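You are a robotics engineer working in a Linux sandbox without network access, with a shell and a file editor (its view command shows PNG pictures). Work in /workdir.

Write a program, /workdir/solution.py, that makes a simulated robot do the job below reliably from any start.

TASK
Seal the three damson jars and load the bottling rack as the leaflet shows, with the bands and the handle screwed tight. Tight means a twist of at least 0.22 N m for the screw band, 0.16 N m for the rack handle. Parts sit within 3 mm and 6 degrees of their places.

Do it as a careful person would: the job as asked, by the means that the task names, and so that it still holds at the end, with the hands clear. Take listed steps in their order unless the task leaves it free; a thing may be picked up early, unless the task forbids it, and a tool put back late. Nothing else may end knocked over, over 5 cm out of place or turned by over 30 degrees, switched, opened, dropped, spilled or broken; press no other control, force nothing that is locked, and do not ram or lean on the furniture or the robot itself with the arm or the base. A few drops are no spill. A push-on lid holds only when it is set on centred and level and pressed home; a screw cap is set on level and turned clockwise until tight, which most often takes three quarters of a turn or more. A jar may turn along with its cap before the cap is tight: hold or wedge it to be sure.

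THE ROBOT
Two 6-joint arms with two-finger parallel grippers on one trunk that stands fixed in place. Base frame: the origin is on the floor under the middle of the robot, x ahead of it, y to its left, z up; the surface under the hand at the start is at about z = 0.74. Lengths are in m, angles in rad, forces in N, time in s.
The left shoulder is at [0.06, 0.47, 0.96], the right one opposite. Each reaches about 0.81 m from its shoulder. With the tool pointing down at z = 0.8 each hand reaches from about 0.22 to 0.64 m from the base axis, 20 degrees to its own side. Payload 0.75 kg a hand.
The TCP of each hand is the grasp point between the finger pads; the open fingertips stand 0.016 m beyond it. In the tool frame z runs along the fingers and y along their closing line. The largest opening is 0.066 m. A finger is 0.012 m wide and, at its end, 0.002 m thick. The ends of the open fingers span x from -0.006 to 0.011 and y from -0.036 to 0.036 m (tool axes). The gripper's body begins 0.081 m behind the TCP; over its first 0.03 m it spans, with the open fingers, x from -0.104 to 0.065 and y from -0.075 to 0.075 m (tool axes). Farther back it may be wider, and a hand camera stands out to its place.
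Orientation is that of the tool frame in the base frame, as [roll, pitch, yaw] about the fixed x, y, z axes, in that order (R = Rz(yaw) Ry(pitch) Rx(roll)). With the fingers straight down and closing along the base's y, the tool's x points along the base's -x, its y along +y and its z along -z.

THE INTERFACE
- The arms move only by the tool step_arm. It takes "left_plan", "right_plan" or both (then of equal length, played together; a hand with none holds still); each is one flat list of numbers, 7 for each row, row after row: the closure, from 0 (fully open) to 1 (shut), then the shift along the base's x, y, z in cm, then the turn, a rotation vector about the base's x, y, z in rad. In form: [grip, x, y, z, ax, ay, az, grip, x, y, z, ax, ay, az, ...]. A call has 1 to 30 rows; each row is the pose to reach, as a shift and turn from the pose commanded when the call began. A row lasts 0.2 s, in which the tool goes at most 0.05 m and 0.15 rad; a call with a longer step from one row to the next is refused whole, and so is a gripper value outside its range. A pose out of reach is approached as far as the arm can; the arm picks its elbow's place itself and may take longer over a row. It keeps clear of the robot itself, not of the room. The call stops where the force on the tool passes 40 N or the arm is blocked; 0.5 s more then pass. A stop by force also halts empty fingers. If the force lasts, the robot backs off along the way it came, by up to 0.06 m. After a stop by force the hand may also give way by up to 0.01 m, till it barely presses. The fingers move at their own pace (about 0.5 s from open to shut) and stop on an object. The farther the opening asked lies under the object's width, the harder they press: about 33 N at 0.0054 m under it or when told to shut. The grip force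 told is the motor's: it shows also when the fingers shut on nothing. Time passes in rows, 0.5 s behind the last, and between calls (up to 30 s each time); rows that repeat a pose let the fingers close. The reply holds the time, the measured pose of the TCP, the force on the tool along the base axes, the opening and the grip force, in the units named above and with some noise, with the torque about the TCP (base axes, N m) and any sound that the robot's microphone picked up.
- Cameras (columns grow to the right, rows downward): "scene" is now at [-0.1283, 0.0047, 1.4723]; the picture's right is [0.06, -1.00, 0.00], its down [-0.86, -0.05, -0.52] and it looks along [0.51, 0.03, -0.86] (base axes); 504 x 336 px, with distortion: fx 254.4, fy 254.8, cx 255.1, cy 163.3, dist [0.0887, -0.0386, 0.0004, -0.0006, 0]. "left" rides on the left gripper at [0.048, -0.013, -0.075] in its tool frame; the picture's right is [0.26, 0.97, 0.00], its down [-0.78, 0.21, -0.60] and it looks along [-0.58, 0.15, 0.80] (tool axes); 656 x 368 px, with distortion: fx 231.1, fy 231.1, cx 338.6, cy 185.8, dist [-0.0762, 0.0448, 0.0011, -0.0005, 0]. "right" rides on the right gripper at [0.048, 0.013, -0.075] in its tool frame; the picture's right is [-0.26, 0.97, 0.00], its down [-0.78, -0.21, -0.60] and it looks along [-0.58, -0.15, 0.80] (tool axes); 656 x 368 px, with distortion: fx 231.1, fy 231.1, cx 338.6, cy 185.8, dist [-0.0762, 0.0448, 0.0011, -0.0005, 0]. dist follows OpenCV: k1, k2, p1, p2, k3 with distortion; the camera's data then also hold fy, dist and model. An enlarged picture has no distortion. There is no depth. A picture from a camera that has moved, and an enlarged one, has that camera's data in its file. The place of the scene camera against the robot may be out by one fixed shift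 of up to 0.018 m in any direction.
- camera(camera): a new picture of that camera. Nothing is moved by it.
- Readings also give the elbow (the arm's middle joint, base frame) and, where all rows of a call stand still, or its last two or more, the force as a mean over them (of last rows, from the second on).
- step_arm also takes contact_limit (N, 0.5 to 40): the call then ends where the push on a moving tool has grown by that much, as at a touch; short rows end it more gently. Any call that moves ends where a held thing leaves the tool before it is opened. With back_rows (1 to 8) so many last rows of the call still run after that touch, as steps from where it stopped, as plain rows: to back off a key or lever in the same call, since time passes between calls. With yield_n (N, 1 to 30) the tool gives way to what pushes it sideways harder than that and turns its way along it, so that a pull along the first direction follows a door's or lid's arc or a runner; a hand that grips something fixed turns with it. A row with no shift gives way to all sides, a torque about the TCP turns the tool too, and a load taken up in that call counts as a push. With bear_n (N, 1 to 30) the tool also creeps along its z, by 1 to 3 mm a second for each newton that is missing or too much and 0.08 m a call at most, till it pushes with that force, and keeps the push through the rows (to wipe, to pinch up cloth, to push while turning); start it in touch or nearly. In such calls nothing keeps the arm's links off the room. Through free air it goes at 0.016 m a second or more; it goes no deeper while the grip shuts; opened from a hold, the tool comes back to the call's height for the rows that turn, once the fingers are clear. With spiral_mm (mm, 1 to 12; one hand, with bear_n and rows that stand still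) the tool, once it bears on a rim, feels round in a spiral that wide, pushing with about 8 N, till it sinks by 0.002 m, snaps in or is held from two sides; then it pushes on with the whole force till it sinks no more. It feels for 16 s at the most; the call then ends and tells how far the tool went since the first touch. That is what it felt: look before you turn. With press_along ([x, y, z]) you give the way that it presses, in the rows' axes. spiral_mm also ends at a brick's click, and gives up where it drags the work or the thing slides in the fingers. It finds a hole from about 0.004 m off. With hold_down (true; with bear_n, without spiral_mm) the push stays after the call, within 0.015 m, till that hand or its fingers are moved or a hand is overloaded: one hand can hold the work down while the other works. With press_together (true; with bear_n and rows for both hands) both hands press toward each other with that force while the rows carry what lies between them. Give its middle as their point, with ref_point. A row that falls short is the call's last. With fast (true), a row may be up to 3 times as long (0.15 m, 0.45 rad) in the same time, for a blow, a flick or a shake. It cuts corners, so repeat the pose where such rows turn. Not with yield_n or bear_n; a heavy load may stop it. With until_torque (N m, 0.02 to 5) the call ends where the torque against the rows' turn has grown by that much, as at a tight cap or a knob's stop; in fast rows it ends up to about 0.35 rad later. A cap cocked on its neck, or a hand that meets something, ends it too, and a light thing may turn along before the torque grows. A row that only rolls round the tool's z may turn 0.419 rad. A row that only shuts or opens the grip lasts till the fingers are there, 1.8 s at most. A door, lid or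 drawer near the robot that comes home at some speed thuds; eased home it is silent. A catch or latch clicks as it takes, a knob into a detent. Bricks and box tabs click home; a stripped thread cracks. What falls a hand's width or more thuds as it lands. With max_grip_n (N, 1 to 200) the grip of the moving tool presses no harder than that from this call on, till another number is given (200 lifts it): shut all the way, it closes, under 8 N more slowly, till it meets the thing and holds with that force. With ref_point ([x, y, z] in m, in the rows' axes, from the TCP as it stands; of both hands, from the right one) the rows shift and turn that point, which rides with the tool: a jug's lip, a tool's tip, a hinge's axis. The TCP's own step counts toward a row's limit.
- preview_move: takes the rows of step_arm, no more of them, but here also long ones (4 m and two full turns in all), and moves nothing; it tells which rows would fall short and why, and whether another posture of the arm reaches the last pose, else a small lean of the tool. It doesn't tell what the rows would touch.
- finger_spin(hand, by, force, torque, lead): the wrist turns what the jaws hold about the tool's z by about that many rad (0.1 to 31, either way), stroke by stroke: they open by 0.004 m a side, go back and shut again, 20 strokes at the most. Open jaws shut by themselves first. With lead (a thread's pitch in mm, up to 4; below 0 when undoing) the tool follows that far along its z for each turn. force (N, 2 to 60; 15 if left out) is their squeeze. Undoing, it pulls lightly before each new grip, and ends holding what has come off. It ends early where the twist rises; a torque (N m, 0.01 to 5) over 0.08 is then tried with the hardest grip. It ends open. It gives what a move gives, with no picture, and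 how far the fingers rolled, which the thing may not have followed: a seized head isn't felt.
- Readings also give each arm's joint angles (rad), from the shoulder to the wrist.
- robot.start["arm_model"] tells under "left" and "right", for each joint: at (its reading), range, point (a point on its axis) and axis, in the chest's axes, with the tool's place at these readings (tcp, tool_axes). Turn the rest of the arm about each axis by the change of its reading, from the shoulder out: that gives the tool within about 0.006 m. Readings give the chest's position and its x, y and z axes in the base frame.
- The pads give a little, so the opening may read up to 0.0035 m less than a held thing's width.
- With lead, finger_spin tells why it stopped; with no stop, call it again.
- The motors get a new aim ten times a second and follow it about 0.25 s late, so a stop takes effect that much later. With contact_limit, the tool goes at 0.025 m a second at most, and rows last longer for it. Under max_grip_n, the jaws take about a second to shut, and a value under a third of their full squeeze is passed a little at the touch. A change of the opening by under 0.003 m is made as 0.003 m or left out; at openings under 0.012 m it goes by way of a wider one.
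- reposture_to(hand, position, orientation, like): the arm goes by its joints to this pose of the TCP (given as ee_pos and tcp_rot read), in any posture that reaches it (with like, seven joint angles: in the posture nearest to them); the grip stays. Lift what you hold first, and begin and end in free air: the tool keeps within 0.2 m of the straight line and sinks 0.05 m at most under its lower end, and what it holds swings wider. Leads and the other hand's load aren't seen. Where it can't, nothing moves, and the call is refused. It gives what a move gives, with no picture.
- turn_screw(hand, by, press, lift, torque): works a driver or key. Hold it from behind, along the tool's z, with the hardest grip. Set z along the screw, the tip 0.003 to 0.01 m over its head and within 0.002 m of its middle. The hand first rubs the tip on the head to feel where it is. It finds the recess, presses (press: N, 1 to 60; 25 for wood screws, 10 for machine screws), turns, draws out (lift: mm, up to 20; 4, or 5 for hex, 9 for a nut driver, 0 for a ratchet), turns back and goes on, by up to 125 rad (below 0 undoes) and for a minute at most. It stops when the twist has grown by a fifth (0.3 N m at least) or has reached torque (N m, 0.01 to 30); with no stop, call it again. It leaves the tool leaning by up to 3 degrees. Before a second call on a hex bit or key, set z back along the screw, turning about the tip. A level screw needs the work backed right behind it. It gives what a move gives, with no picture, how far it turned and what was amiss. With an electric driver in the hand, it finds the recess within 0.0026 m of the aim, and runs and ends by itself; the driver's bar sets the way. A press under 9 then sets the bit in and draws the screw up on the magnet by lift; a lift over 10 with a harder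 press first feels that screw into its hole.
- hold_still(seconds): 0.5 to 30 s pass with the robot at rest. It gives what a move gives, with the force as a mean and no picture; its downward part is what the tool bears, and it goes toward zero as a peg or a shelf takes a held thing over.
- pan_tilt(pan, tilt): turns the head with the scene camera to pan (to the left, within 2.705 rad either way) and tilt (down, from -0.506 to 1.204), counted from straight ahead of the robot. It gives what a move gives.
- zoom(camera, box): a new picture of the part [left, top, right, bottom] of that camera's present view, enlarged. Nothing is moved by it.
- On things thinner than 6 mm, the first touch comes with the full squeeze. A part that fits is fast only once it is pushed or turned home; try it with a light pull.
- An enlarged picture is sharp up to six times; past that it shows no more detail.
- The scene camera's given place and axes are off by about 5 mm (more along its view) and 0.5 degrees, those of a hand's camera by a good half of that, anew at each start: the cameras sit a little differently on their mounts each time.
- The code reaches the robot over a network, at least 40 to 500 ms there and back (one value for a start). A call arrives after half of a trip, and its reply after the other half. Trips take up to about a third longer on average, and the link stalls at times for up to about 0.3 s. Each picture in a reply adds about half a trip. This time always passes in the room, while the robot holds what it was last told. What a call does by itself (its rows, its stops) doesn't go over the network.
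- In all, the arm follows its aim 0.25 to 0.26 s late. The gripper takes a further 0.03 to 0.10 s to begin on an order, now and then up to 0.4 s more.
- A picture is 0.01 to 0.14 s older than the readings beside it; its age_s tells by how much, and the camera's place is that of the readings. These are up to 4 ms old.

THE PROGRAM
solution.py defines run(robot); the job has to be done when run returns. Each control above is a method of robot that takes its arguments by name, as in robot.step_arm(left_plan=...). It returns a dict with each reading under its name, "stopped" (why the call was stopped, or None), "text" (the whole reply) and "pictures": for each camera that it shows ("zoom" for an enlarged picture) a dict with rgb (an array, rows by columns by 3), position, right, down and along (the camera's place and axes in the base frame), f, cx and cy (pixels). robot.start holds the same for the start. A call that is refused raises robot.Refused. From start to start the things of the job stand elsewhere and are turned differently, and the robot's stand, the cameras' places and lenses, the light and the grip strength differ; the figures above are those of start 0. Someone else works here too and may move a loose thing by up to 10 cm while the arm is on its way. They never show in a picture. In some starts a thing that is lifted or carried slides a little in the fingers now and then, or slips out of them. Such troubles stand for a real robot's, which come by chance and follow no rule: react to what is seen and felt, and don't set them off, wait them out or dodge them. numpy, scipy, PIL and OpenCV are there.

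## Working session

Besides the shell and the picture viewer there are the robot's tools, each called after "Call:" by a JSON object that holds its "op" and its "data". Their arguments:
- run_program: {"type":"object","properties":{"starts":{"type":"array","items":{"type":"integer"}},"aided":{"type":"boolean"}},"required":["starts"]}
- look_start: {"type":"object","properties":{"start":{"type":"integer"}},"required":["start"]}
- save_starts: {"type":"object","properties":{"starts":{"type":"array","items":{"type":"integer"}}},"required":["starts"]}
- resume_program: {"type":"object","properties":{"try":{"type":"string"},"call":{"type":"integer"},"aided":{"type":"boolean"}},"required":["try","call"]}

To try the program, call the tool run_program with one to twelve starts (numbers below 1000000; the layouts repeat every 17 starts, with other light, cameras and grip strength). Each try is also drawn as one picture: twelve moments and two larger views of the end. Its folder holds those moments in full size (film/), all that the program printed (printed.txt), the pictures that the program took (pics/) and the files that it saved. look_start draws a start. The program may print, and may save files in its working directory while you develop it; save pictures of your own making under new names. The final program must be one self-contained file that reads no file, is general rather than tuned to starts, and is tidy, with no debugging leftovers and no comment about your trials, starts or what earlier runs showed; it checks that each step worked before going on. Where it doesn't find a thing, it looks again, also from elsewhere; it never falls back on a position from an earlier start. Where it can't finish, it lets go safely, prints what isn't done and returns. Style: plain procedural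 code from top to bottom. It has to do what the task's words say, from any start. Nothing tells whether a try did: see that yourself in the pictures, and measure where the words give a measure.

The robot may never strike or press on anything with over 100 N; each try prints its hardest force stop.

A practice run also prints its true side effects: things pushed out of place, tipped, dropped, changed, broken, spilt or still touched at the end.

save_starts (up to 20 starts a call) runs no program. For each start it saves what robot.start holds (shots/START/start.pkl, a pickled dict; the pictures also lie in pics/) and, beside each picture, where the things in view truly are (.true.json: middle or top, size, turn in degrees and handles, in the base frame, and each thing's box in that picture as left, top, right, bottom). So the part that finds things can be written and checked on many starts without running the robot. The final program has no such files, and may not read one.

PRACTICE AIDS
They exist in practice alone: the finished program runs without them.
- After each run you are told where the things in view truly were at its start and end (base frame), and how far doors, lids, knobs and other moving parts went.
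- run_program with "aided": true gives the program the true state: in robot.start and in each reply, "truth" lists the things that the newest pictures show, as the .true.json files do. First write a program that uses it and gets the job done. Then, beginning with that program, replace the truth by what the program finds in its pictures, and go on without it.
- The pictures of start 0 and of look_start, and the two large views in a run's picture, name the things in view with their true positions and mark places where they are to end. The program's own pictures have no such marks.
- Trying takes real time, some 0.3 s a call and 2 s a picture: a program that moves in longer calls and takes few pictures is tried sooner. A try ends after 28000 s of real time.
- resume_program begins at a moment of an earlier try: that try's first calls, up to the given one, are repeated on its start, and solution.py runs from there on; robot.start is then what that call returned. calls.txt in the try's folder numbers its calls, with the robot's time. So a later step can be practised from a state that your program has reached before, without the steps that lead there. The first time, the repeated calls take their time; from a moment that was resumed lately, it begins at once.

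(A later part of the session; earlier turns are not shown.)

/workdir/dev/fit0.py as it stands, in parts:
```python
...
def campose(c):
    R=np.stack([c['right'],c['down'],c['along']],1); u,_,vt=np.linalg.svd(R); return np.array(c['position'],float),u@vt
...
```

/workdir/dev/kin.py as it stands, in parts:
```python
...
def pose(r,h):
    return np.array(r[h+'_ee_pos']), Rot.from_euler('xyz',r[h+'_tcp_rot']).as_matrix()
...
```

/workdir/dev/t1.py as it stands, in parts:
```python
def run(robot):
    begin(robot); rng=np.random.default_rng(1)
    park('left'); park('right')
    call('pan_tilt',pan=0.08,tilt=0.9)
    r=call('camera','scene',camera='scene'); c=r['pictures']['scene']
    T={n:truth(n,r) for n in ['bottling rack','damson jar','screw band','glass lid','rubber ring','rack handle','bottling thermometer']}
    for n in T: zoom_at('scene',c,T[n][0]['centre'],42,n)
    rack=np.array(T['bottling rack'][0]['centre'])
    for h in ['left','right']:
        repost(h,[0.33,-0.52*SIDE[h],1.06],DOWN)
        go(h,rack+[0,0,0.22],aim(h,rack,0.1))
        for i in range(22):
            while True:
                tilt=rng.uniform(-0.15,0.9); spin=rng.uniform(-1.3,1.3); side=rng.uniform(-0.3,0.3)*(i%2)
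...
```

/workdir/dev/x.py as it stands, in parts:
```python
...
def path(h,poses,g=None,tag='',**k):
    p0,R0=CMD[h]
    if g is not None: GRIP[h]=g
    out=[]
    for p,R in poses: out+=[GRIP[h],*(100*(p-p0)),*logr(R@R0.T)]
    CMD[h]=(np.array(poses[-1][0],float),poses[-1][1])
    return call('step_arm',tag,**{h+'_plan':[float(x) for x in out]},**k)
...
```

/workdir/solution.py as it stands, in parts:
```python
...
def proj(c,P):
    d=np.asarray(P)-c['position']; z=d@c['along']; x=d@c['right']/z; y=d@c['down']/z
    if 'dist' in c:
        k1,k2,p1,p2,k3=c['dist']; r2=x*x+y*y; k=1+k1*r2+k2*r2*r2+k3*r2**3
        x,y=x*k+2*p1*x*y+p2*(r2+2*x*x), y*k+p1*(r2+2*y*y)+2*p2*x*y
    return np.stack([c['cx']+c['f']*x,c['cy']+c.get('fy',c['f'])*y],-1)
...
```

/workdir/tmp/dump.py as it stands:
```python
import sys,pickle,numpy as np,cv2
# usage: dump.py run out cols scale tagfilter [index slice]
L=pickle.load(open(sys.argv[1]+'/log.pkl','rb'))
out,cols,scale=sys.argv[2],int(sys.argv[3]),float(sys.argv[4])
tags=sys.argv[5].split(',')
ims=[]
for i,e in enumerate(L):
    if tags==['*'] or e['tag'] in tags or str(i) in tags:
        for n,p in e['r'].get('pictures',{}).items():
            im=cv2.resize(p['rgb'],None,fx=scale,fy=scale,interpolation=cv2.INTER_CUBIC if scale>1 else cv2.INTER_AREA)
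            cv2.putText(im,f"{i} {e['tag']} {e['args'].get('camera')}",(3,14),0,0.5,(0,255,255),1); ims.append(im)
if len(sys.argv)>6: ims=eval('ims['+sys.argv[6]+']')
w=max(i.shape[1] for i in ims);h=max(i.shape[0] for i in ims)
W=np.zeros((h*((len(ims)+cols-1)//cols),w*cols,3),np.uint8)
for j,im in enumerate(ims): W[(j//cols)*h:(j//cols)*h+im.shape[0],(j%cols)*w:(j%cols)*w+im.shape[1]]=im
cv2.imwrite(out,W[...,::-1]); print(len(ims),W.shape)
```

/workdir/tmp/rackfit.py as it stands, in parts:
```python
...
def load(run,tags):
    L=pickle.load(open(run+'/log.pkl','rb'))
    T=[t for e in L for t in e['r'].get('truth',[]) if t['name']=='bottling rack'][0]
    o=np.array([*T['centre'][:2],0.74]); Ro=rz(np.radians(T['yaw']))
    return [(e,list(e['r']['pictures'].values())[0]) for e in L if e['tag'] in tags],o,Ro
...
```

View /workdir/tmp/a.png

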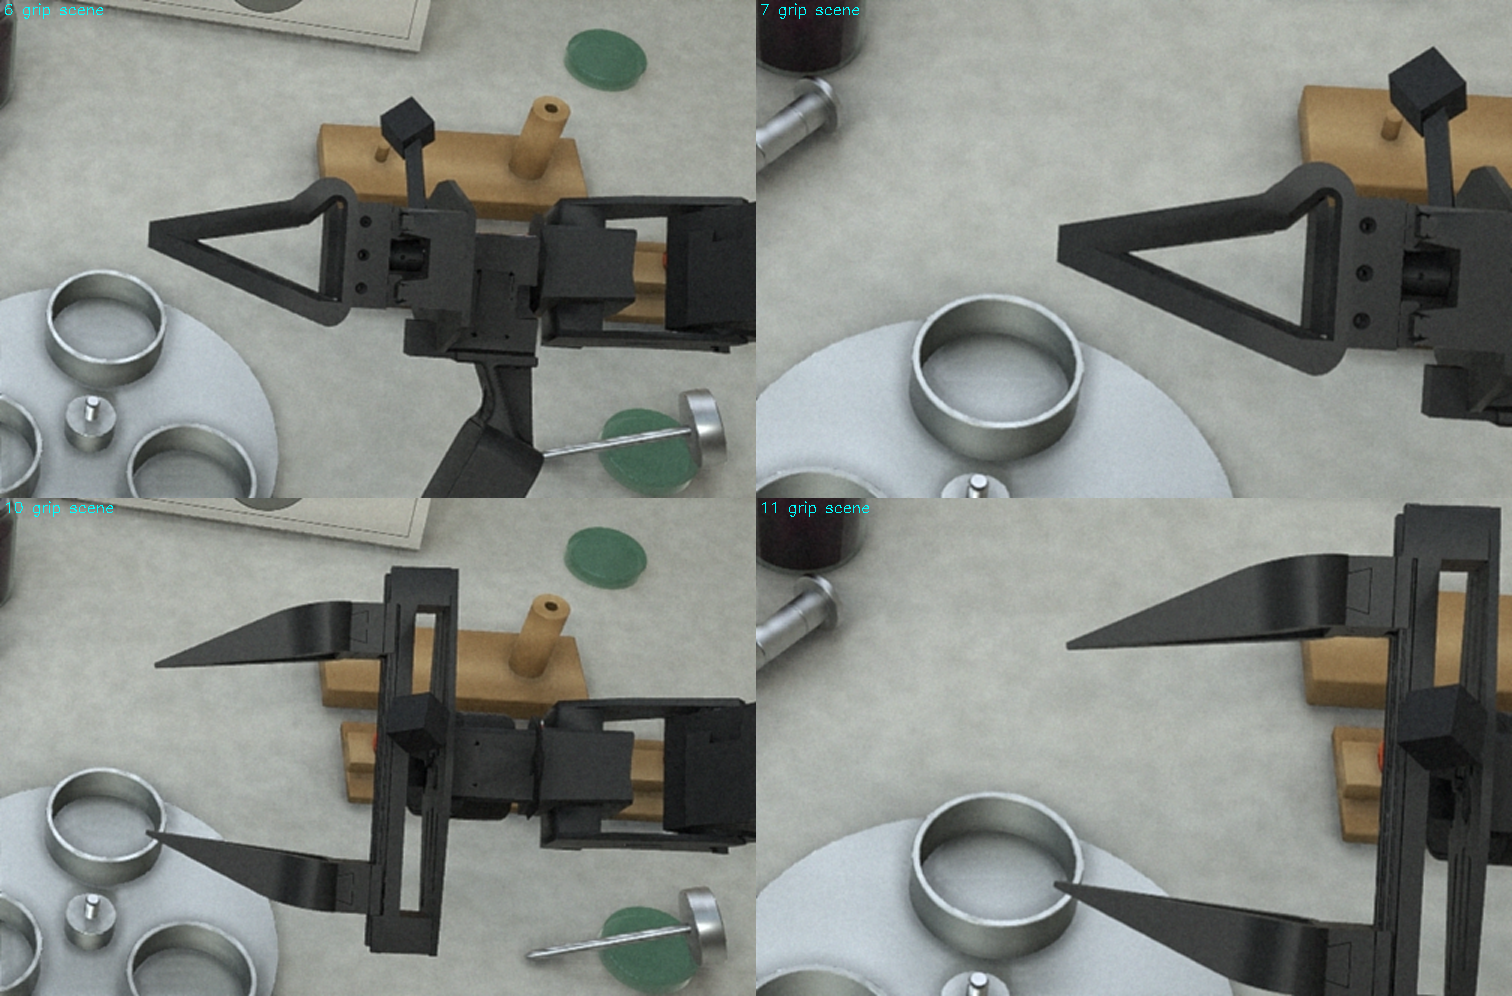

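```bash
cd /workdir; cat > tmp/an8.py <<'E'
import sys; sys.path.insert(0,'/workdir/dev')
from fit0 import *
np.set_printoptions(precision=1,suppress=True,linewidth=200)
L=pickle.load(open('runs/008_start42/log.pkl','rb'))
def bp(i,uv,ax,val):
    c=L[i]['r']['pictures']['zoom']; p,R=pose(L[i]['state'],'right'); t,Rc=campose(c)
    u,v=np.array(uv)/1.5; d=R.T@Rc@[(u-c['cx'])/c['f'],(v-c['cy'])/c['f'],1]; o=R.T@(t-p)
    return (o+d*(val-o[ax])/d[ax])*1000, d/np.linalg.norm(d)
print('side'); 
tip=(bp(7,(1058-756,226),1,-0.034)[0]+bp(7,(1058-756,262),1,-0.034)[0])/2; print(tip,bp(7,(300,240),1,0)[1]*100)
for n,uv,y in [('tip1',(1058,226),-.034),('tip2',(1058,262),-.034),('k1',(1265,192),-.05),('b1',(1322,163),-.06),('b2',(1318,375),-.06),('base',(1350,270),-.06),('cam',(1390,66),0),('cam',(1433,47),0),('cam',(1466,65),0),('cam',(1403,105),0)]:
    print(n,bp(7,(uv[0]-756,uv[1]),1,y)[0]-tip*[1,0,1]+[0,0,16])
for n,uv,y in [('body',(400,210),-.07),('body',(472,210),-.07),('body',(472,315),-.07),('motor',(405,355),0),('bump',(450,180),0),('mount',(470,420),0),('mount',(420,497),0),('mount',(543,457),0),('wr',(635,230),-.03),('wr',(635,305),-.03),('wr',(750,198),0),('wr',(750,352),0)]:
    print(n,bp(6,uv,1,y)[0]-tip*[1,0,1]+[0,0,16])
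tip=(bp(11,(1068-756,646-498),0,0)[0]+bp(11,(1055-756,884-498),0,0)[0])/2;print('top',tip,bp(11,(300,240),0,0)[1]*100)
for n,uv,x in [('tip',(1068,646),0),('tip',(1055,884),0),('out',(1255,560),.02),('out',(1345,555),.03),('in',(1260,628),.025),('in',(1340,625),.03),('in',(1250,915),.025),('in',(1325,925),.03)]:
    print(n,bp(11,(uv[0]-756,uv[1]-498),0,x)[0]-tip*[0,1,1]+[0,0,16])
for n,uv,x in [('rail',(390,567),.02),('rail',(458,570),.02),('rail',(367,950),.02),('wr',(635,702),0.02),('wr',(630,845),0.02)]:
    print(n,bp(10,(uv[0],uv[1]-498),0,x)[0]-tip*[0,1,1]+[0,0,16])
for e in L:
    if e['tag']=='tips':
        h=e['args']['camera'];c=e['r']['pictures']['zoom']; print(h,e['state'][h+'_gripper_width'],c['f'],c['cx'],c['cy'])
E
python3 tmp/an8.py;  python3 tmp/dump.py runs/008_start42 tmp/b.png 3 0.9 tips
```

```text
side
[  0.5 -34.    2.4] [ -0.6 100.    0.6]
tip1 [  4.8 -34.   16.3]
tip2 [ -4.8 -34.   15.7]
k1 [ 16.7 -50.  -35.8]
b1 [ 24.6 -60.  -48.5]
b2 [-28.8 -60.  -51.3]
base [ -1.9 -60.  -57.2]
cam [ 54.3   0.  -71.2]
cam [ 60.1   0.  -82.3]
cam [ 55.6   0.  -91.4]
cam [ 43.8   0.  -75.4]
body [ 14.3 -70.  -71. ]
body [ 15.8 -70.  -95.3]
body [-20.9 -70.  -98. ]
motor [-41.6   0.  -87.4]
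bump [ 28.4   0.  -99.4]
mount [ -65.4    0.  -114. ]
mount [-97.5   0.  -97.2]
mount [ -77.8    0.  -142.5]
wr [  12.6  -30.  -161.1]
wr [ -15.   -30.  -163.3]
wr [  27.7    0.  -210.4]
wr [ -31.1    0.  -215.2]
top [ 0.  -3.3  1. ] [-100.     0.9    1. ]
tip [ 0.  33.8 16.1]
tip [  0.  -33.8  15.9]
out [ 20.   58.3 -32.7]
out [ 30.   59.6 -55.2]
in [ 25.   39.7 -34.8]
in [ 30.   41.1 -55.1]
in [ 25.  -37.5 -36.8]
in [ 30.  -38.6 -56. ]
rail [ 20.   74.4 -70.6]
rail [ 20.   74.2 -95.7]
rail [ 20.  -72.9 -71. ]
wr [  20.    27.4 -162.6]
wr [  20.   -26.3 -164.4]
left 0.066 704.2 345.3 302.0
left 0.033 704.2 345.3 302.0
left 0.0 704.2 345.3 302.0
right 0.066 704.2 345.3 302.0
right 0.033 704.2 345.3 302.0
right 0.0 704.2 345.3 302.0
6 (672, 1770, 3)
```

View /workdir/tmp/b.png

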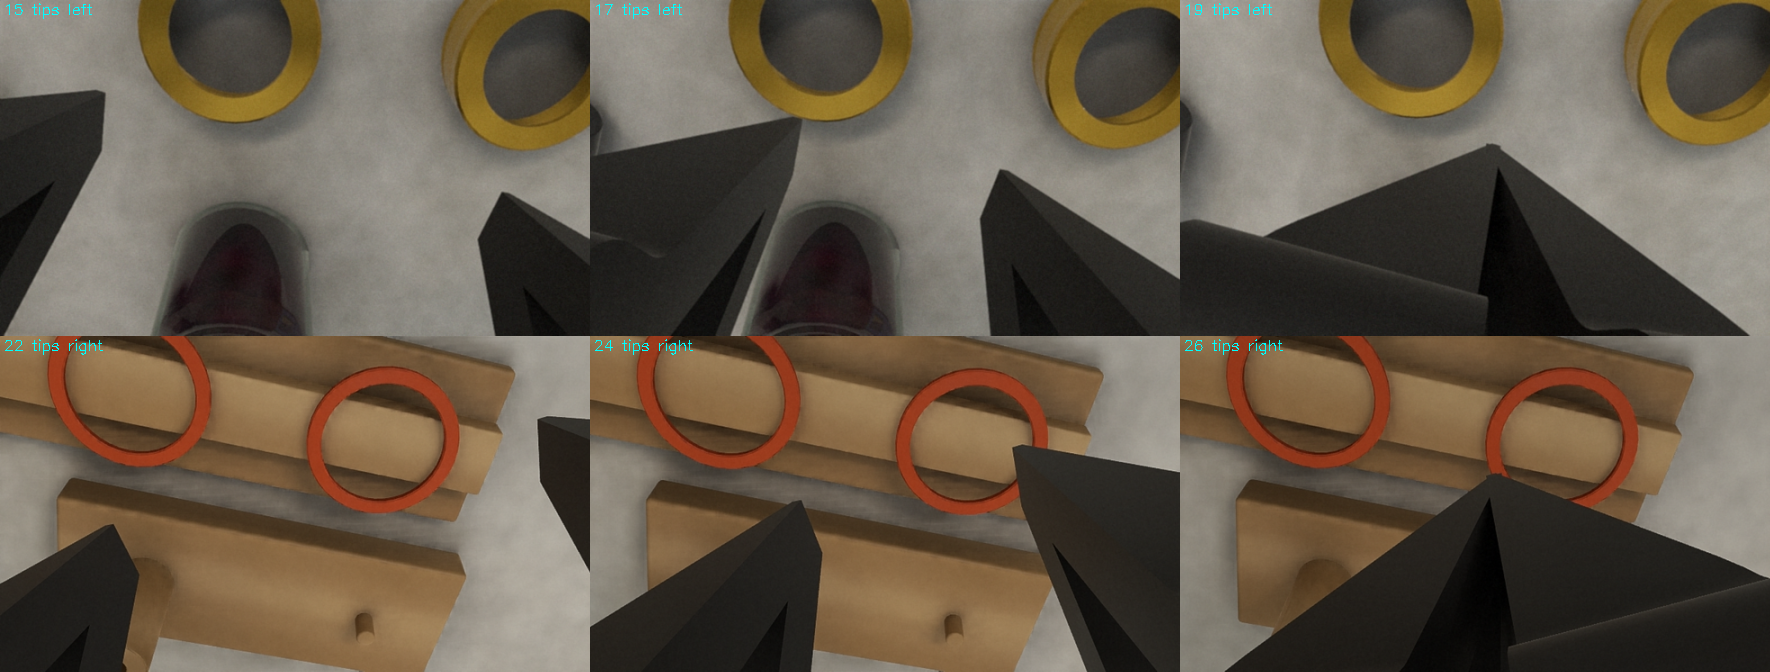

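```bash
cd /workdir
mkdir -p src; cat > src/a_core.py <<'E'
"""Seal three damson jars and load the bottling rack as the leaflet shows."""
import cv2
import numpy as np
from scipy.optimize import least_squares
from scipy.spatial.transform import Rotation

# ---------------------------------------------------------------- geometry

TABLE = 0.74
UP = np.array([0.0, 0.0, 1.0])
EYE = np.eye(3)
DOWN = np.diag([-1.0, 1.0, -1.0])


def norm(v):
    return float(np.linalg.norm(v))


def unit(v):
    return np.asarray(v, float) / max(norm(v), 1e-12)


def cross(a, b):
    return np.array([a[1] * b[2] - a[2] * b[1], a[2] * b[0] - a[0] * b[2], a[0] * b[1] - a[1] * b[0]])


def rx(a):
    c, s = np.cos(a), np.sin(a)
    return np.array([[1, 0, 0], [0, c, -s], [0, s, c]])


def ry(a):
    c, s = np.cos(a), np.sin(a)
    return np.array([[c, 0, s], [0, 1, 0], [-s, 0, c]])


def rz(a):
    c, s = np.cos(a), np.sin(a)
    return np.array([[c, -s, 0], [s, c, 0], [0, 0, 1]])


def turn(v):
    """The rotation matrix of a rotation vector."""
    return cv2.Rodrigues(np.asarray(v, float))[0]


def turn_of(R):
    """The rotation vector of a rotation matrix."""
    return Rotation.from_matrix(R).as_rotvec()


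def angle(a, b):
    return float(np.arctan2(norm(cross(a, b)), np.dot(a, b)))


def swing(a, b):
    """The smallest rotation that takes direction a to direction b."""
    axis = cross(a, b)
    if norm(axis) < 1e-9:
        axis = cross(a, [0.6, 0.7, 0.3])
    return turn(unit(axis) * angle(a, b))


def heading(a):
    return np.array([np.cos(a), np.sin(a), 0.0])


def compose(a, b):
    """Poses are (position, rotation) pairs; this is pose b, given in frame a, in a's own frame of reference."""
    return a[0] + a[1] @ b[0], a[1] @ b[1]


def invert(a):
    return -a[1].T @ a[0], a[1].T


def shifted(a, d):
    return a[0] + d, a[1]


# ---------------------------------------------------------------- the arms' kinematics

SIDE = {"left": -1, "right": 1}
OTHER = {"left": "right", "right": "left"}
SHOULDER = {hand: np.array([0.06, -0.47 * s, 0.96]) for hand, s in SIDE.items()}
UPPER_ARM = np.array([0.05955, 0.0, 0.3])
FOREARM = 0.3
WRIST_TO_TCP = 0.1997
LINK_TO_TOOL = np.array([[0, 0, 1.0], [0, 1, 0], [-1, 0, 0]])
# Joint ranges that are used: the elbow stays bent and the wrist stays away from its straight, singular posture.
JOINT_MIN = np.array([-1.2, -1.1, 0.42, -2.9, 0.28, -2.97])
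JOINT_MAX = np.array([1.7, 1.17, 2.9, 2.9, 2.12, 2.97])
MAX_OPENING = 0.066

ARM = {}


def chain(hand, q):
    """The nominal tool pose at joint angles q, with the joints' axes and a point on each."""
    s, base = SIDE[hand], SHOULDER[hand]
    waist = rz(s * q[0])
    upper = waist @ ry(q[1])
    fore = upper @ ry(q[2] - np.pi / 2)
    rolled = fore @ rx(s * q[3])
    palm = rolled @ ry(q[4]) @ rx(s * q[5])
    elbow = base + upper @ UPPER_ARM
    wrist = elbow + FOREARM * fore[:, 0]
    axes = np.array([s * UP, waist[:, 1], waist[:, 1], s * fore[:, 0], rolled[:, 1], s * palm[:, 0]])
    points = np.array([base, base, elbow, wrist, wrist, wrist])
    return wrist + WRIST_TO_TCP * palm[:, 0], palm @ LINK_TO_TOOL, axes, points


def forward(hand, q):
    return chain(hand, q)[:2]


def inverse(hand, pose):
    """Joint angles for a nominal tool pose, or None where it is out of reach."""
    s, palm = SIDE[hand], pose[1] @ LINK_TO_TOOL.T
    w = pose[0] - WRIST_TO_TCP * palm[:, 0] - SHOULDER[hand]
    out, a, d = np.hypot(w[0], w[1]), norm(UPPER_ARM), norm(w)
    if not 0.05 < d < a + FOREARM - 1e-4:
        return None
    kink = np.arctan2(UPPER_ARM[0], UPPER_ARM[2])
    waist = np.arctan2(w[1], w[0])
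    lift = np.arctan2(out, w[2]) - np.arccos((a * a + d * d - FOREARM ** 2) / (2 * a * d)) - kink
    bend = np.pi - np.arccos((a * a + FOREARM ** 2 - d * d) / (2 * a * FOREARM)) + kink
    M = (rz(waist) @ ry(lift + bend - np.pi / 2)).T @ palm
    return np.array([s * waist, lift, bend, s * np.arctan2(M[1, 0], -M[2, 0]),
                     np.arccos(np.clip(M[0, 0], -1, 1)), s * np.arctan2(M[0, 1], M[0, 2])])


def gravity_levers(q):
    """How hard the arm's weight pulls on each joint, as a lever arm in m."""
    pitch = q[1] + q[2] - np.pi / 2
    upper = UPPER_ARM[0] * np.cos(q[1]) + UPPER_ARM[2] * np.sin(q[1])
    palm = 0.03 * (np.cos(pitch) * np.cos(q[4]) - np.sin(pitch) * np.cos(q[3]) * np.sin(q[4]))
    fore = 0.52 * FOREARM * np.cos(pitch) + palm
    twist = -0.03 * np.cos(pitch) * np.sin(q[3]) * np.sin(q[4])
    nod = 0.03 * (np.cos(pitch) * np.cos(q[3]) * np.cos(q[4]) - np.sin(pitch) * np.sin(q[4]))
    return np.array([0.0, 0.83 * upper + fore, fore, twist, nod, 0.0])


# An arm's errors: joint zeros (6), bending under its weight (6), base shift and turn (6), camera shift and turn (6).
ERROR_SPREAD = np.array([0.02, 0.02, 0.02, 0.03, 0.03, 0.04, 1e-6, 0.03, 0.06, 0.1, 0.1, 1e-6,
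                         0.008, 0.008, 0.008, 0.01, 0.01, 0.01, 0.004, 0.004, 0.004, 0.008, 0.008, 0.008])


def camera_pose(hand, q, errors=None):
    """Where a hand's camera truly is when its arm reads q."""
    e = ARM[hand]["errors"] if errors is None else errors
    p, R = forward(hand, q + e[:6] + e[6:12] * gravity_levers(q))
    B = turn(e[15:18])
    flange = SHOULDER[hand] + e[12:15] + B @ (p - SHOULDER[hand]), B @ R
    mount = ARM[hand]["mount"]
    return compose(flange, (mount[0] + e[18:21], turn(e[21:24]) @ mount[1]))


def tool_pose(hand, q=None):
    """Where the fingers truly are when the arm reads q (by default: now)."""
    return compose(camera_pose(hand, ARM[hand]["q"] if q is None else q), ARM[hand]["fingers"])


def joints_for(hand, pose, margin=0.0):
    """The readings at which the fingers truly have this pose, or None where the arm cannot take it."""
    e, mount = ARM[hand]["errors"], ARM[hand]["mount"]
    camera = compose(pose, invert(ARM[hand]["fingers"]))
    p, R = compose(camera, invert((mount[0] + e[18:21], turn(e[21:24]) @ mount[1])))
    B = turn(-e[15:18])
    q = inverse(hand, (SHOULDER[hand] + B @ (p - SHOULDER[hand] - e[12:15]), B @ R))
    if q is None:
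        return None
    q = q - e[:6]
    q = q - e[6:12] * gravity_levers(q)
    q[5] = (q[5] + np.pi) % (2 * np.pi) - np.pi
    return q if (q > JOINT_MIN + margin).all() and (q < JOINT_MAX - margin).all() else None


E
cat > src/c_vision.py <<'E'
# ---------------------------------------------------------------- the parts' shapes

def tube(r_out, z0, z1, edges="tbw", r_in=0.0, x=0.0, y=0.0):
    """A tube or cylinder, sizes in mm. Edges that show: t(op) and b(ottom) rims, T and B inner rims, w(all)."""
    return (x / 1e3, y / 1e3, r_in / 1e3, r_out / 1e3, z0 / 1e3, z1 / 1e3, edges)


CUPS = [0.0662 * heading(np.pi / 2 + k * 2 * np.pi / 3) for k in range(3)]
SHAPE = {
    "rack": [tube(104.6, 0, 4, "t"), tube(13.8, 4, 20, "tw"), tube(3, 20, 34, "tw")]
    + [tube(34.4, 4, 26, "tTw", 31.3, 1e3 * c[0], 1e3 * c[1]) for c in CUPS],
    "jar": [tube(30, 0, 62, "bw"), tube(27.5, 2, 62, "w"), tube(25.5, 62, 84, "t"), tube(20, 84, 92, "tw")],
    "ring": [tube(26, 0, 3, "tbTBw", 21)],
    "lid": [tube(26, 0, 10)],
    "band": [tube(30, 0, 21, "bw", 27.5), tube(30, 21, 23, "tTB", 20)],
    "handle": [tube(13, 0, 4, "tbBw", 3.3), tube(8, 4, 97, "w"), tube(17, 97, 135, "tbTw", 3.5)],
    "thermometer": [tube(2.5, 0, 85, "w"), tube(21, 85, 98)],
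}
# Parts that stand out by their colour are found by their outline in this mix of the log red, green and blue.
TINT = {"ring": np.array([1.0, -1.0, 0.0]), "band": np.array([0.4, 0.6, -1.0])}


def hidden(eye, points, tubes, slack=0.0003):
    """Which of the points lie behind one of the tubes, seen from eye (all in the tubes' frame)."""
    ray, out = points - eye, np.zeros(len(points), bool)
    a = ray[:, 0] ** 2 + ray[:, 1] ** 2 + 1e-18
    dz = np.where(np.abs(ray[:, 2]) < 1e-9, 1e-9, ray[:, 2])
    for x, y, r_in, r_out, z0, z1, _ in tubes:
        ox, oy = eye[0] - x, eye[1] - y
        b, c = ray[:, 0] * ox + ray[:, 1] * oy, ox * ox + oy * oy
        t0, t1 = (z0 + slack - eye[2]) / dz, (z1 - slack - eye[2]) / dz
        square = b * b - a * (c - (r_out - slack) ** 2)
        root = np.sqrt(np.maximum(square, 0))
        enter = np.maximum(np.maximum(np.minimum(t0, t1), 0), (-b - root) / a)
        leave = np.minimum(np.minimum(np.maximum(t0, t1), 1), (-b + root) / a)
        hit = (square > 0) & (enter < leave)
        if r_in > 0:
            square = b * b - a * (c - (r_in + slack) ** 2)
            root = np.sqrt(np.maximum(square, 0))
            hit &= ~((square > 0) & ((-b - root) / a <= enter) & ((-b + root) / a >= leave))
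        out |= hit
    return out


def outline(kind, pose, eye, step):
    """Points on the part's visible edges, a step apart, with their tangents and outward directions."""
    eye, found = pose[1].T @ (eye - pose[0]), []
    for x, y, r_in, r_out, z0, z1, edges in SHAPE[kind]:
        for mark, r, z, cap, wall in (("t", r_out, z1, 1, 1), ("b", r_out, z0, -1, 1),
                                      ("T", r_in, z1, 1, -1), ("B", r_in, z0, -1, -1)):
            if mark in edges:
                a = np.linspace(0, 2 * np.pi, max(8, int(2 * np.pi * r / step)), endpoint=False)
                radial = np.stack([np.cos(a), np.sin(a), 0 * a], 1)
                P = [x, y, z] + r * radial
                rim = np.hstack([P, radial[:, [1, 0, 2]] * [-1, 1, 0], wall * radial + cap * UP])
                if kind in TINT:
                    rim = rim[cap * (eye[2] - z) * wall * ((eye - P) * radial).sum(1) < 0]
                found.append(rim)
        off = np.hypot(eye[0] - x, eye[1] - y)
        if "w" in edges and off > r_out:
            n = max(1, int((z1 - z0) / step))
            heights = np.outer(z0 + (z1 - z0) * (np.arange(n) + 0.5) / n, UP)
            for sign in (-1, 1):
                radial = heading(np.arctan2(eye[1] - y, eye[0] - x) + sign * np.arccos(r_out / off))
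                found.append(np.hstack([[x, y, 0] + r_out * radial + heights, np.tile(np.r_[UP, radial], (n, 1))]))
    found = np.vstack(found)
    found = found[~hidden(eye, found[:, :3], SHAPE[kind])]
    return pose[0] + found[:, :3] @ pose[1].T, found[:, 3:6] @ pose[1].T, found[:, 6:] @ pose[1].T


# ---------------------------------------------------------------- pictures

def project(view, points):
    X = (np.asarray(points) - view["pose"][0]) @ view["pose"][1]
    depth = np.maximum(X[..., 2], 1e-3)
    x, y = X[..., 0] / depth, X[..., 1] / depth
    if view["dist"] is not None:
        k1, k2, p1, p2, k3 = view["dist"]
        r2 = np.minimum(x * x + y * y, 4.0)
        k = 1 + r2 * (k1 + r2 * (k2 + r2 * k3))
        x, y = x * k + 2 * p1 * x * y + p2 * (r2 + 2 * x * x), y * k + p1 * (r2 + 2 * y * y) + 2 * p2 * x * y
    return np.stack([view["cx"] + view["fx"] * x, view["cy"] + view["fy"] * y], -1)


def read_view(picture):
    """A picture with its camera's data as read; "log" is its smoothed logarithm, "mask" what is not to be used."""
    u, _, vt = np.linalg.svd(np.stack([picture["right"], picture["down"], picture["along"]], 1))
    rgb = np.asarray(picture["rgb"])
    return {"rgb": rgb, "log": cv2.GaussianBlur(np.log(rgb.astype(np.float32) + 20), (0, 0), 0.8),
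            "pose": (np.array(picture["position"], float), u @ vt), "mask": np.zeros(rgb.shape[:2], bool),
            "fx": picture["f"], "fy": picture.get("fy", picture["f"]), "cx": picture["cx"], "cy": picture["cy"],
            "dist": picture.get("dist")}


def in_view(view, pixels, border=3):
    rows, cols = view["mask"].shape
    u, v = pixels[..., 0], pixels[..., 1]
    inside = (u > border) & (u < cols - 1 - border) & (v > border) & (v < rows - 1 - border)
    inside[inside] = ~view["mask"][v[inside].astype(int), u[inside].astype(int)]
    return inside


def pixel_size(view, point):
    """The length in m that one pixel covers at a point."""
    return max(0.03, (point - view["pose"][0]) @ view["pose"][1][:, 2]) / view["fx"]


def sample(image, pixels):
    pixels = pixels.astype(np.float32)
    return cv2.remap(image, pixels[..., 0], pixels[..., 1], cv2.INTER_LINEAR, borderMode=cv2.BORDER_REPLICATE)


def image_edges(view, P, tangent, outward):
    """Pixels of edge points, and the edges' outward normals in the picture."""
    p = project(view, P)
    along = project(view, P + 1e-4 * tangent) - p
    n = along[:, ::-1] * [1, -1] / (np.linalg.norm(along, axis=1)[:, None] + 1e-12)
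    n *= np.where(((project(view, P + 1e-4 * outward) - p) * n).sum(1) < 0, -1, 1)[:, None]
    return p, n


def seen_edges(view, kind, pose, covers=(), spacing=5.0):
    """A part's edge points that no other part (covers: kind and pose) hides, with their pixels and normals."""
    eye = view["pose"][0]
    P, tangent, outward = outline(kind, pose, eye, max(spacing * pixel_size(view, pose[0]), 0.0008))
    keep = (P - eye) @ view["pose"][1][:, 2] > 0.02
    for other, (p, R) in covers:
        keep &= ~hidden(R.T @ (eye - p), (P - p) @ R, SHAPE[other], -0.0003)
    return (P[keep],) + image_edges(view, P[keep], tangent[keep], outward[keep])


def nearest_edges(view, tint, p, n, reach):
    """For each pixel, the offset along its normal to the best edge within about reach pixels, and that edge's weight."""
    step = max(0.5, reach / 6)
    s = np.arange(-np.ceil(2 * reach / step) - 2, np.ceil(2 * reach / step) + 2.5) * step
    line = p[:, None] + s[:, None] * n[:, None]
    side = (n[:, ::-1] * [1, -1])[:, None]
    profile = sum(sample(view["log"], line + k * side) for k in (-1.2, 0, 1.2)) / 3
    rise = (profile[:, 2:] - profile[:, :-2]) / min(2 * step, 2.5)
    g = np.linalg.norm(rise, axis=2) if tint is None else np.maximum(-rise @ tint, 0) * 1.5
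    peaks = (g[:, 1:-1] > g[:, :-2]) & (g[:, 1:-1] >= g[:, 2:])
    score = np.sqrt(np.minimum(g[:, 1:-1], 0.3)) * peaks * np.exp(-0.5 * (s[2:-2] / reach) ** 2)
    i, rows = score.argmax(1) + 1, np.arange(len(g))
    a, b, c = g[rows, i - 1], g[rows, i], g[rows, i + 1]
    real = score.max(1) > 0
    offset = s[i + 1] + step * 0.5 * (a - c) / np.minimum(a - 2 * b + c, -1e-9) * real
    return offset, np.clip((b - 0.012) / 0.05, 0, 1) * real


def edge_field(view, tint, blur):
    """Two images that tell each pixel's edge direction, weighted by how distinct the edge is."""
    key = (None if tint is None else tuple(tint), round(blur, 1))
    if key not in view:
        image = view["log"] if tint is None else (view["log"] @ tint.astype(np.float32))[..., None]
        gy, gx = np.gradient(image, axis=(0, 1))
        xx, yy, xy = (gx * gx).sum(2), (gy * gy).sum(2), (gx * gy).sum(2)
        if tint is None:
            field = np.dstack([xx - yy, 2 * xy]) / (xx + yy + 0.045 ** 2)[..., None]
        else:
            field = -np.dstack([gx, gy]) / np.sqrt(xx + yy + 0.08 ** 2)[..., None]
        field[view["mask"]] = 0
        field[[0, -1]] = field[:, [0, -1]] = 0
        view[key] = cv2.GaussianBlur(field.astype(np.float32), (0, 0), blur)
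    return view[key]


def edge_match(view, tint, p, n, shifts, blur):
    """How well edge pixels p with normals n lie on the picture's edges, summed, for each of the shifts."""
    if tint is None:
        n = np.stack([n[:, 0] ** 2 - n[:, 1] ** 2, 2 * n[:, 0] * n[:, 1]], 1)
    return np.einsum("spk,pk->s", sample(edge_field(view, tint, blur), shifts[:, None] + p), n)


def moved(pose, centre, motion):
    """The pose after a motion: a shift and a rotation vector about centre."""
    R = turn(motion[3:])
    return centre + motion[:3] + R @ (pose[0] - centre), R @ pose[1]


def slide(view, parts, centre, reach, covers=(), depths=(0.0,), rolls=(0.0,)):
    """The motion across the line of sight, up to reach, that lays the parts' edges best on the picture's."""
    size, (eye, axes) = pixel_size(view, centre), view["pose"]
    stride = max(1.0, reach / size / 16)
    grid = np.arange(-np.ceil(reach / size / stride), np.ceil(reach / size / stride) + 1) * stride
    shifts = np.stack(np.meshgrid(grid, grid), -1).reshape(-1, 2)
    ray, best = unit(centre - eye), (-np.inf, np.zeros(6))
    across = np.stack([unit(cross(axes[:, 1], ray)), unit(cross(ray, cross(axes[:, 1], ray)))], 1)
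    to_pixels = (project(view, centre + 1e-3 * across.T) - project(view, centre)).T / 1e-3
    for depth in depths:
        for roll in rolls:
            motion, score, count = np.r_[depth * ray, roll * ray], np.zeros(len(shifts)), 1
            for kind, pose in parts:
                _, p, n = seen_edges(view, kind, moved(pose, centre, motion), covers, 7.0)
                if len(p):
                    score, count = score + edge_match(view, TINT.get(kind), p, n, shifts, 0.7 * stride), count + len(p)
            if score.max() / count > best[0]:
                motion[:3] += across @ np.linalg.solve(to_pixels, shifts[score.argmax()])
                best = score.max() / count, motion
    return best[1]


def refine(edges_at, centre, spread, motion, reach):
    """Least squares for the motion that lays edges on the pictures'.

    edges_at(motion) lists (view, tint, points, pixels, normals); spread is the prior's (3 m, 3 rad); reach is in m.
    """
    prior, motion = np.diag(1 / np.square(spread)), np.array(motion, float)
    fit = {"motion": motion, "good": 0.0, "count": 0, "info": 0 * prior}
    for share in (1, 0.8, 0.6, 0.45, 0.33, 0.25, 0.18, 0.12, 0.08, 0.05, 0):
        rows = []
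        for view, tint, P, p, n in edges_at(motion):
            keep = in_view(view, p)
            if keep.any():
                P, p, n, size = P[keep], p[keep], n[keep], pixel_size(view, centre)
                floor = max(1.0, 0.0003 / size)
                width = max(floor, share * reach / size)
                offset, weight = nearest_edges(view, tint, p, n, width)
                J = np.stack([((project(view, P + 1e-4 * d) - p) * n).sum(1) for d in EYE], 1) / 1e-4
                J = np.hstack([J, np.cross(P - centre - motion[:3], J)])
                rows.append(np.column_stack([J / width, offset / width, weight, np.full(len(P), width / floor)]))
        if not rows:
            return fit
        rows = np.vstack(rows)
        J, offset, weight, step = rows[:, :6], rows[:, 6], rows[:, 7], np.zeros(6)
        trust = min(1.0, 60 / len(rows)) / 0.4 ** 2
        for _ in range(4):
            w = trust * weight / (1 + ((offset - J @ step) / 0.5) ** 2)
            info = (J * w[:, None]).T @ J
            step = np.linalg.solve(info + prior, J.T @ (w * offset) - prior @ motion)
        motion = np.r_[motion[:3] + step[:3], turn_of(turn(step[3:]) @ turn(motion[3:]))]
        good = float(np.mean((np.abs(offset - J @ step) * rows[:, 8] < 0.9) * np.minimum(1, 2 * weight)))
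        fit = {"motion": motion, "good": good, "count": len(rows), "info": info}
    return fit


def align(views, parts, spread, search=0.0, covers=(), reach=0.002, **options):
    """Fit parts (kind and pose), moving as one body, to the views; fit["pose"] is that of the first part."""
    kind, (p, R) = parts[0]
    centre = p + R[:, 2] * (SHAPE[kind][0][4] + max(t[5] for t in SHAPE[kind])) / 2

    def edges_at(motion):
        now = [(k, moved(pose, centre, motion)) for k, pose in parts]
        return [(view, TINT.get(k)) + seen_edges(view, k, pose, list(covers) + now[:i] + now[i + 1:])
                for view in views for i, (k, pose) in enumerate(now)]

    start = slide(views[0], parts, centre, search, covers, **options) if search else np.zeros(6)
    fit = refine(edges_at, centre, spread, start, max(reach, search / 10))
    fit["pose"], fit["centre"] = moved(parts[0][1], centre, fit["motion"]), centre + fit["motion"][:3]
    return fit


E
cat > dev/vis.py <<'E'
import sys,pickle,glob,os
for f in sorted(glob.glob('/workdir/src/[a-y]_*.py')): exec(compile(open(f).read(),f,'exec'))
np.set_printoptions(precision=2,suppress=True,linewidth=200)
def overlay(view,parts,k=2,crop=True,covers=(),gamma=1.0,pad=25):
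    im=cv2.resize(view['rgb'],None,fx=k,fy=k,interpolation=cv2.INTER_CUBIC); A=[]
    if gamma!=1: im=((im/255.)**gamma*255).astype(np.uint8)
    for i,(kind,pose) in enumerate(parts):
        P,p,n=seen_edges(view,kind,pose,covers); ok=in_view(view,p); A+=list(p[ok])
        for q,o in zip(p,ok): cv2.circle(im,(int((q[0]+.5)*k),int((q[1]+.5)*k)),1,[(0,255,255),(255,255,0),(255,0,255),(0,255,0)][i%4] if o else (90,90,255),-1)
    if crop and A:
        A=np.array(A); a=np.maximum(0,(A.min(0)-pad)*k).astype(int); b=((A.max(0)+pad)*k).astype(int); im=im[a[1]:b[1],a[0]:b[0]]
    return im
def sheet(ims,out='/workdir/tmp/a.png',cols=3,size=None,labels=None):
    if size: ims=[cv2.resize(i,None,fx=min(size[0]/i.shape[1],size[1]/i.shape[0]),fy=min(size[0]/i.shape[1],size[1]/i.shape[0]),interpolation=cv2.INTER_AREA) for i in ims]
    w=max(i.shape[1] for i in ims);h=max(i.shape[0] for i in ims)
    W=np.zeros((h*((len(ims)+cols-1)//cols),w*cols,3),np.uint8)
    for j,im in enumerate(ims):
        W[(j//cols)*h:(j//cols)*h+im.shape[0],(j%cols)*w:(j%cols)*w+im.shape[1]]=im
        if labels: cv2.putText(W,str(labels[j]),((j%cols)*w+3,(j//cols)*h+14),0,0.5,(255,255,255),3); cv2.putText(W,str(labels[j]),((j%cols)*w+3,(j//cols)*h+14),0,0.5,(0,0,160),1)
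    cv2.imwrite(out,W[...,::-1])
def loadlog(run): return pickle.load(open(f'/workdir/runs/{run}/log.pkl','rb'))
E
cat > tmp/g1.py <<'E'
exec(open('/workdir/dev/vis.py').read())
L=loadlog('007_start20')
def V(i):
    v=read_view(L[i]['r']['pictures']['zoom']); return v
T=lambda x,y,z:(np.array([x,y,z]),EYE)
ax=unit([np.cos(np.radians(19-90)),np.sin(np.radians(19-90)),0.03]); Rh=swing(UP,ax)
J=[(8,'jar',T(.541,.559,.74)),(13,'jar',T(.541,.559,.74)),(18,'jar',T(.541,.559,.74)),(23,'jar',T(.541,.559,.74)),(28,'band',T(.394,.515,.74)),(49,'lid',T(.359,-.293,.74)),(54,'lid',T(.359,-.293,.74)),(69,'ring',T(.525,-.283,.758)),(59,'handle',(np.array([.438,-.334,.756])-ax*.0675,Rh)),(64,'handle',(np.array([.438,-.334,.756])-ax*.0675,Rh)),(38,'thermometer',(np.array([.556,.085,.842]),DOWN)),(84,'thermometer',(np.array([.556,.085,.842]),DOWN))]
ims=[];S=[]
for i,k,pose in J:
    v=V(i); f=align([v],[(k,pose)],[.02]*3+[.06]*3,0.025,depths=(-.01,-.005,0,.005,.01),rolls=(-.07,-.035,0,.035,.07),reach=0.003); print(i,k,f['good'],f['count'],f['motion']*1000); ims.append(overlay(v,[(k,f['pose'])],gamma=0.7)); S.append((i,k,f['pose']))
pickle.dump(S,open('/workdir/tmp/g1.pkl','wb'))
sheet(ims,cols=4,size=(490,450))
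E
time python3 tmp/g1.py
```

```text
8 jar 0.66257838184128 245 [  6.24 -14.43   4.42  21.48  -6.43  -0.01]
13 jar 0.589236972672222 226 [ 16.35 -15.4    0.36  37.8   62.4    0.12]
18 jar 0.6339128512756627 253 [ -0.8    3.28 -10.89  41.17  30.32  -0.03]
23 jar 0.5099386855220521 262 [  0.16   2.03 -16.08 -17.01  42.55  -0.01]
28 band 0.6903803641773829 214 [-0.09  0.31 -4.67 29.16 21.45 -0.04]
49 lid 0.9029882433977756 273 [ -0.96   7.86  -5.84 -23.64 -47.82  -0.58]
54 lid 0.9744680851063829 235 [  1.16   0.76  -8.22 -21.59 -37.07   0.09]
69 ring 0.6171875 256 [ -0.22  12.2   -2.49 -36.28 -26.63  -0.25]
59 handle 0.7180758466800818 312 [  2.68   4.65  -7.98 -56.47 -17.89  68.43]
64 handle 0.7270087191509822 315 [  1.05   6.73  -6.56 -74.42 -24.02  54.9 ]
38 thermometer 0.5694803425748097 190 [  6.59  -3.76  -4.71  28.87 -20.34  -0.05]
84 thermometer 0.6600170567205974 175 [-38.07  -3.57   6.3  -28.07 -51.4   -0.06]
real	0m3.039s
user	0m2.973s
sys	0m0.341s
```

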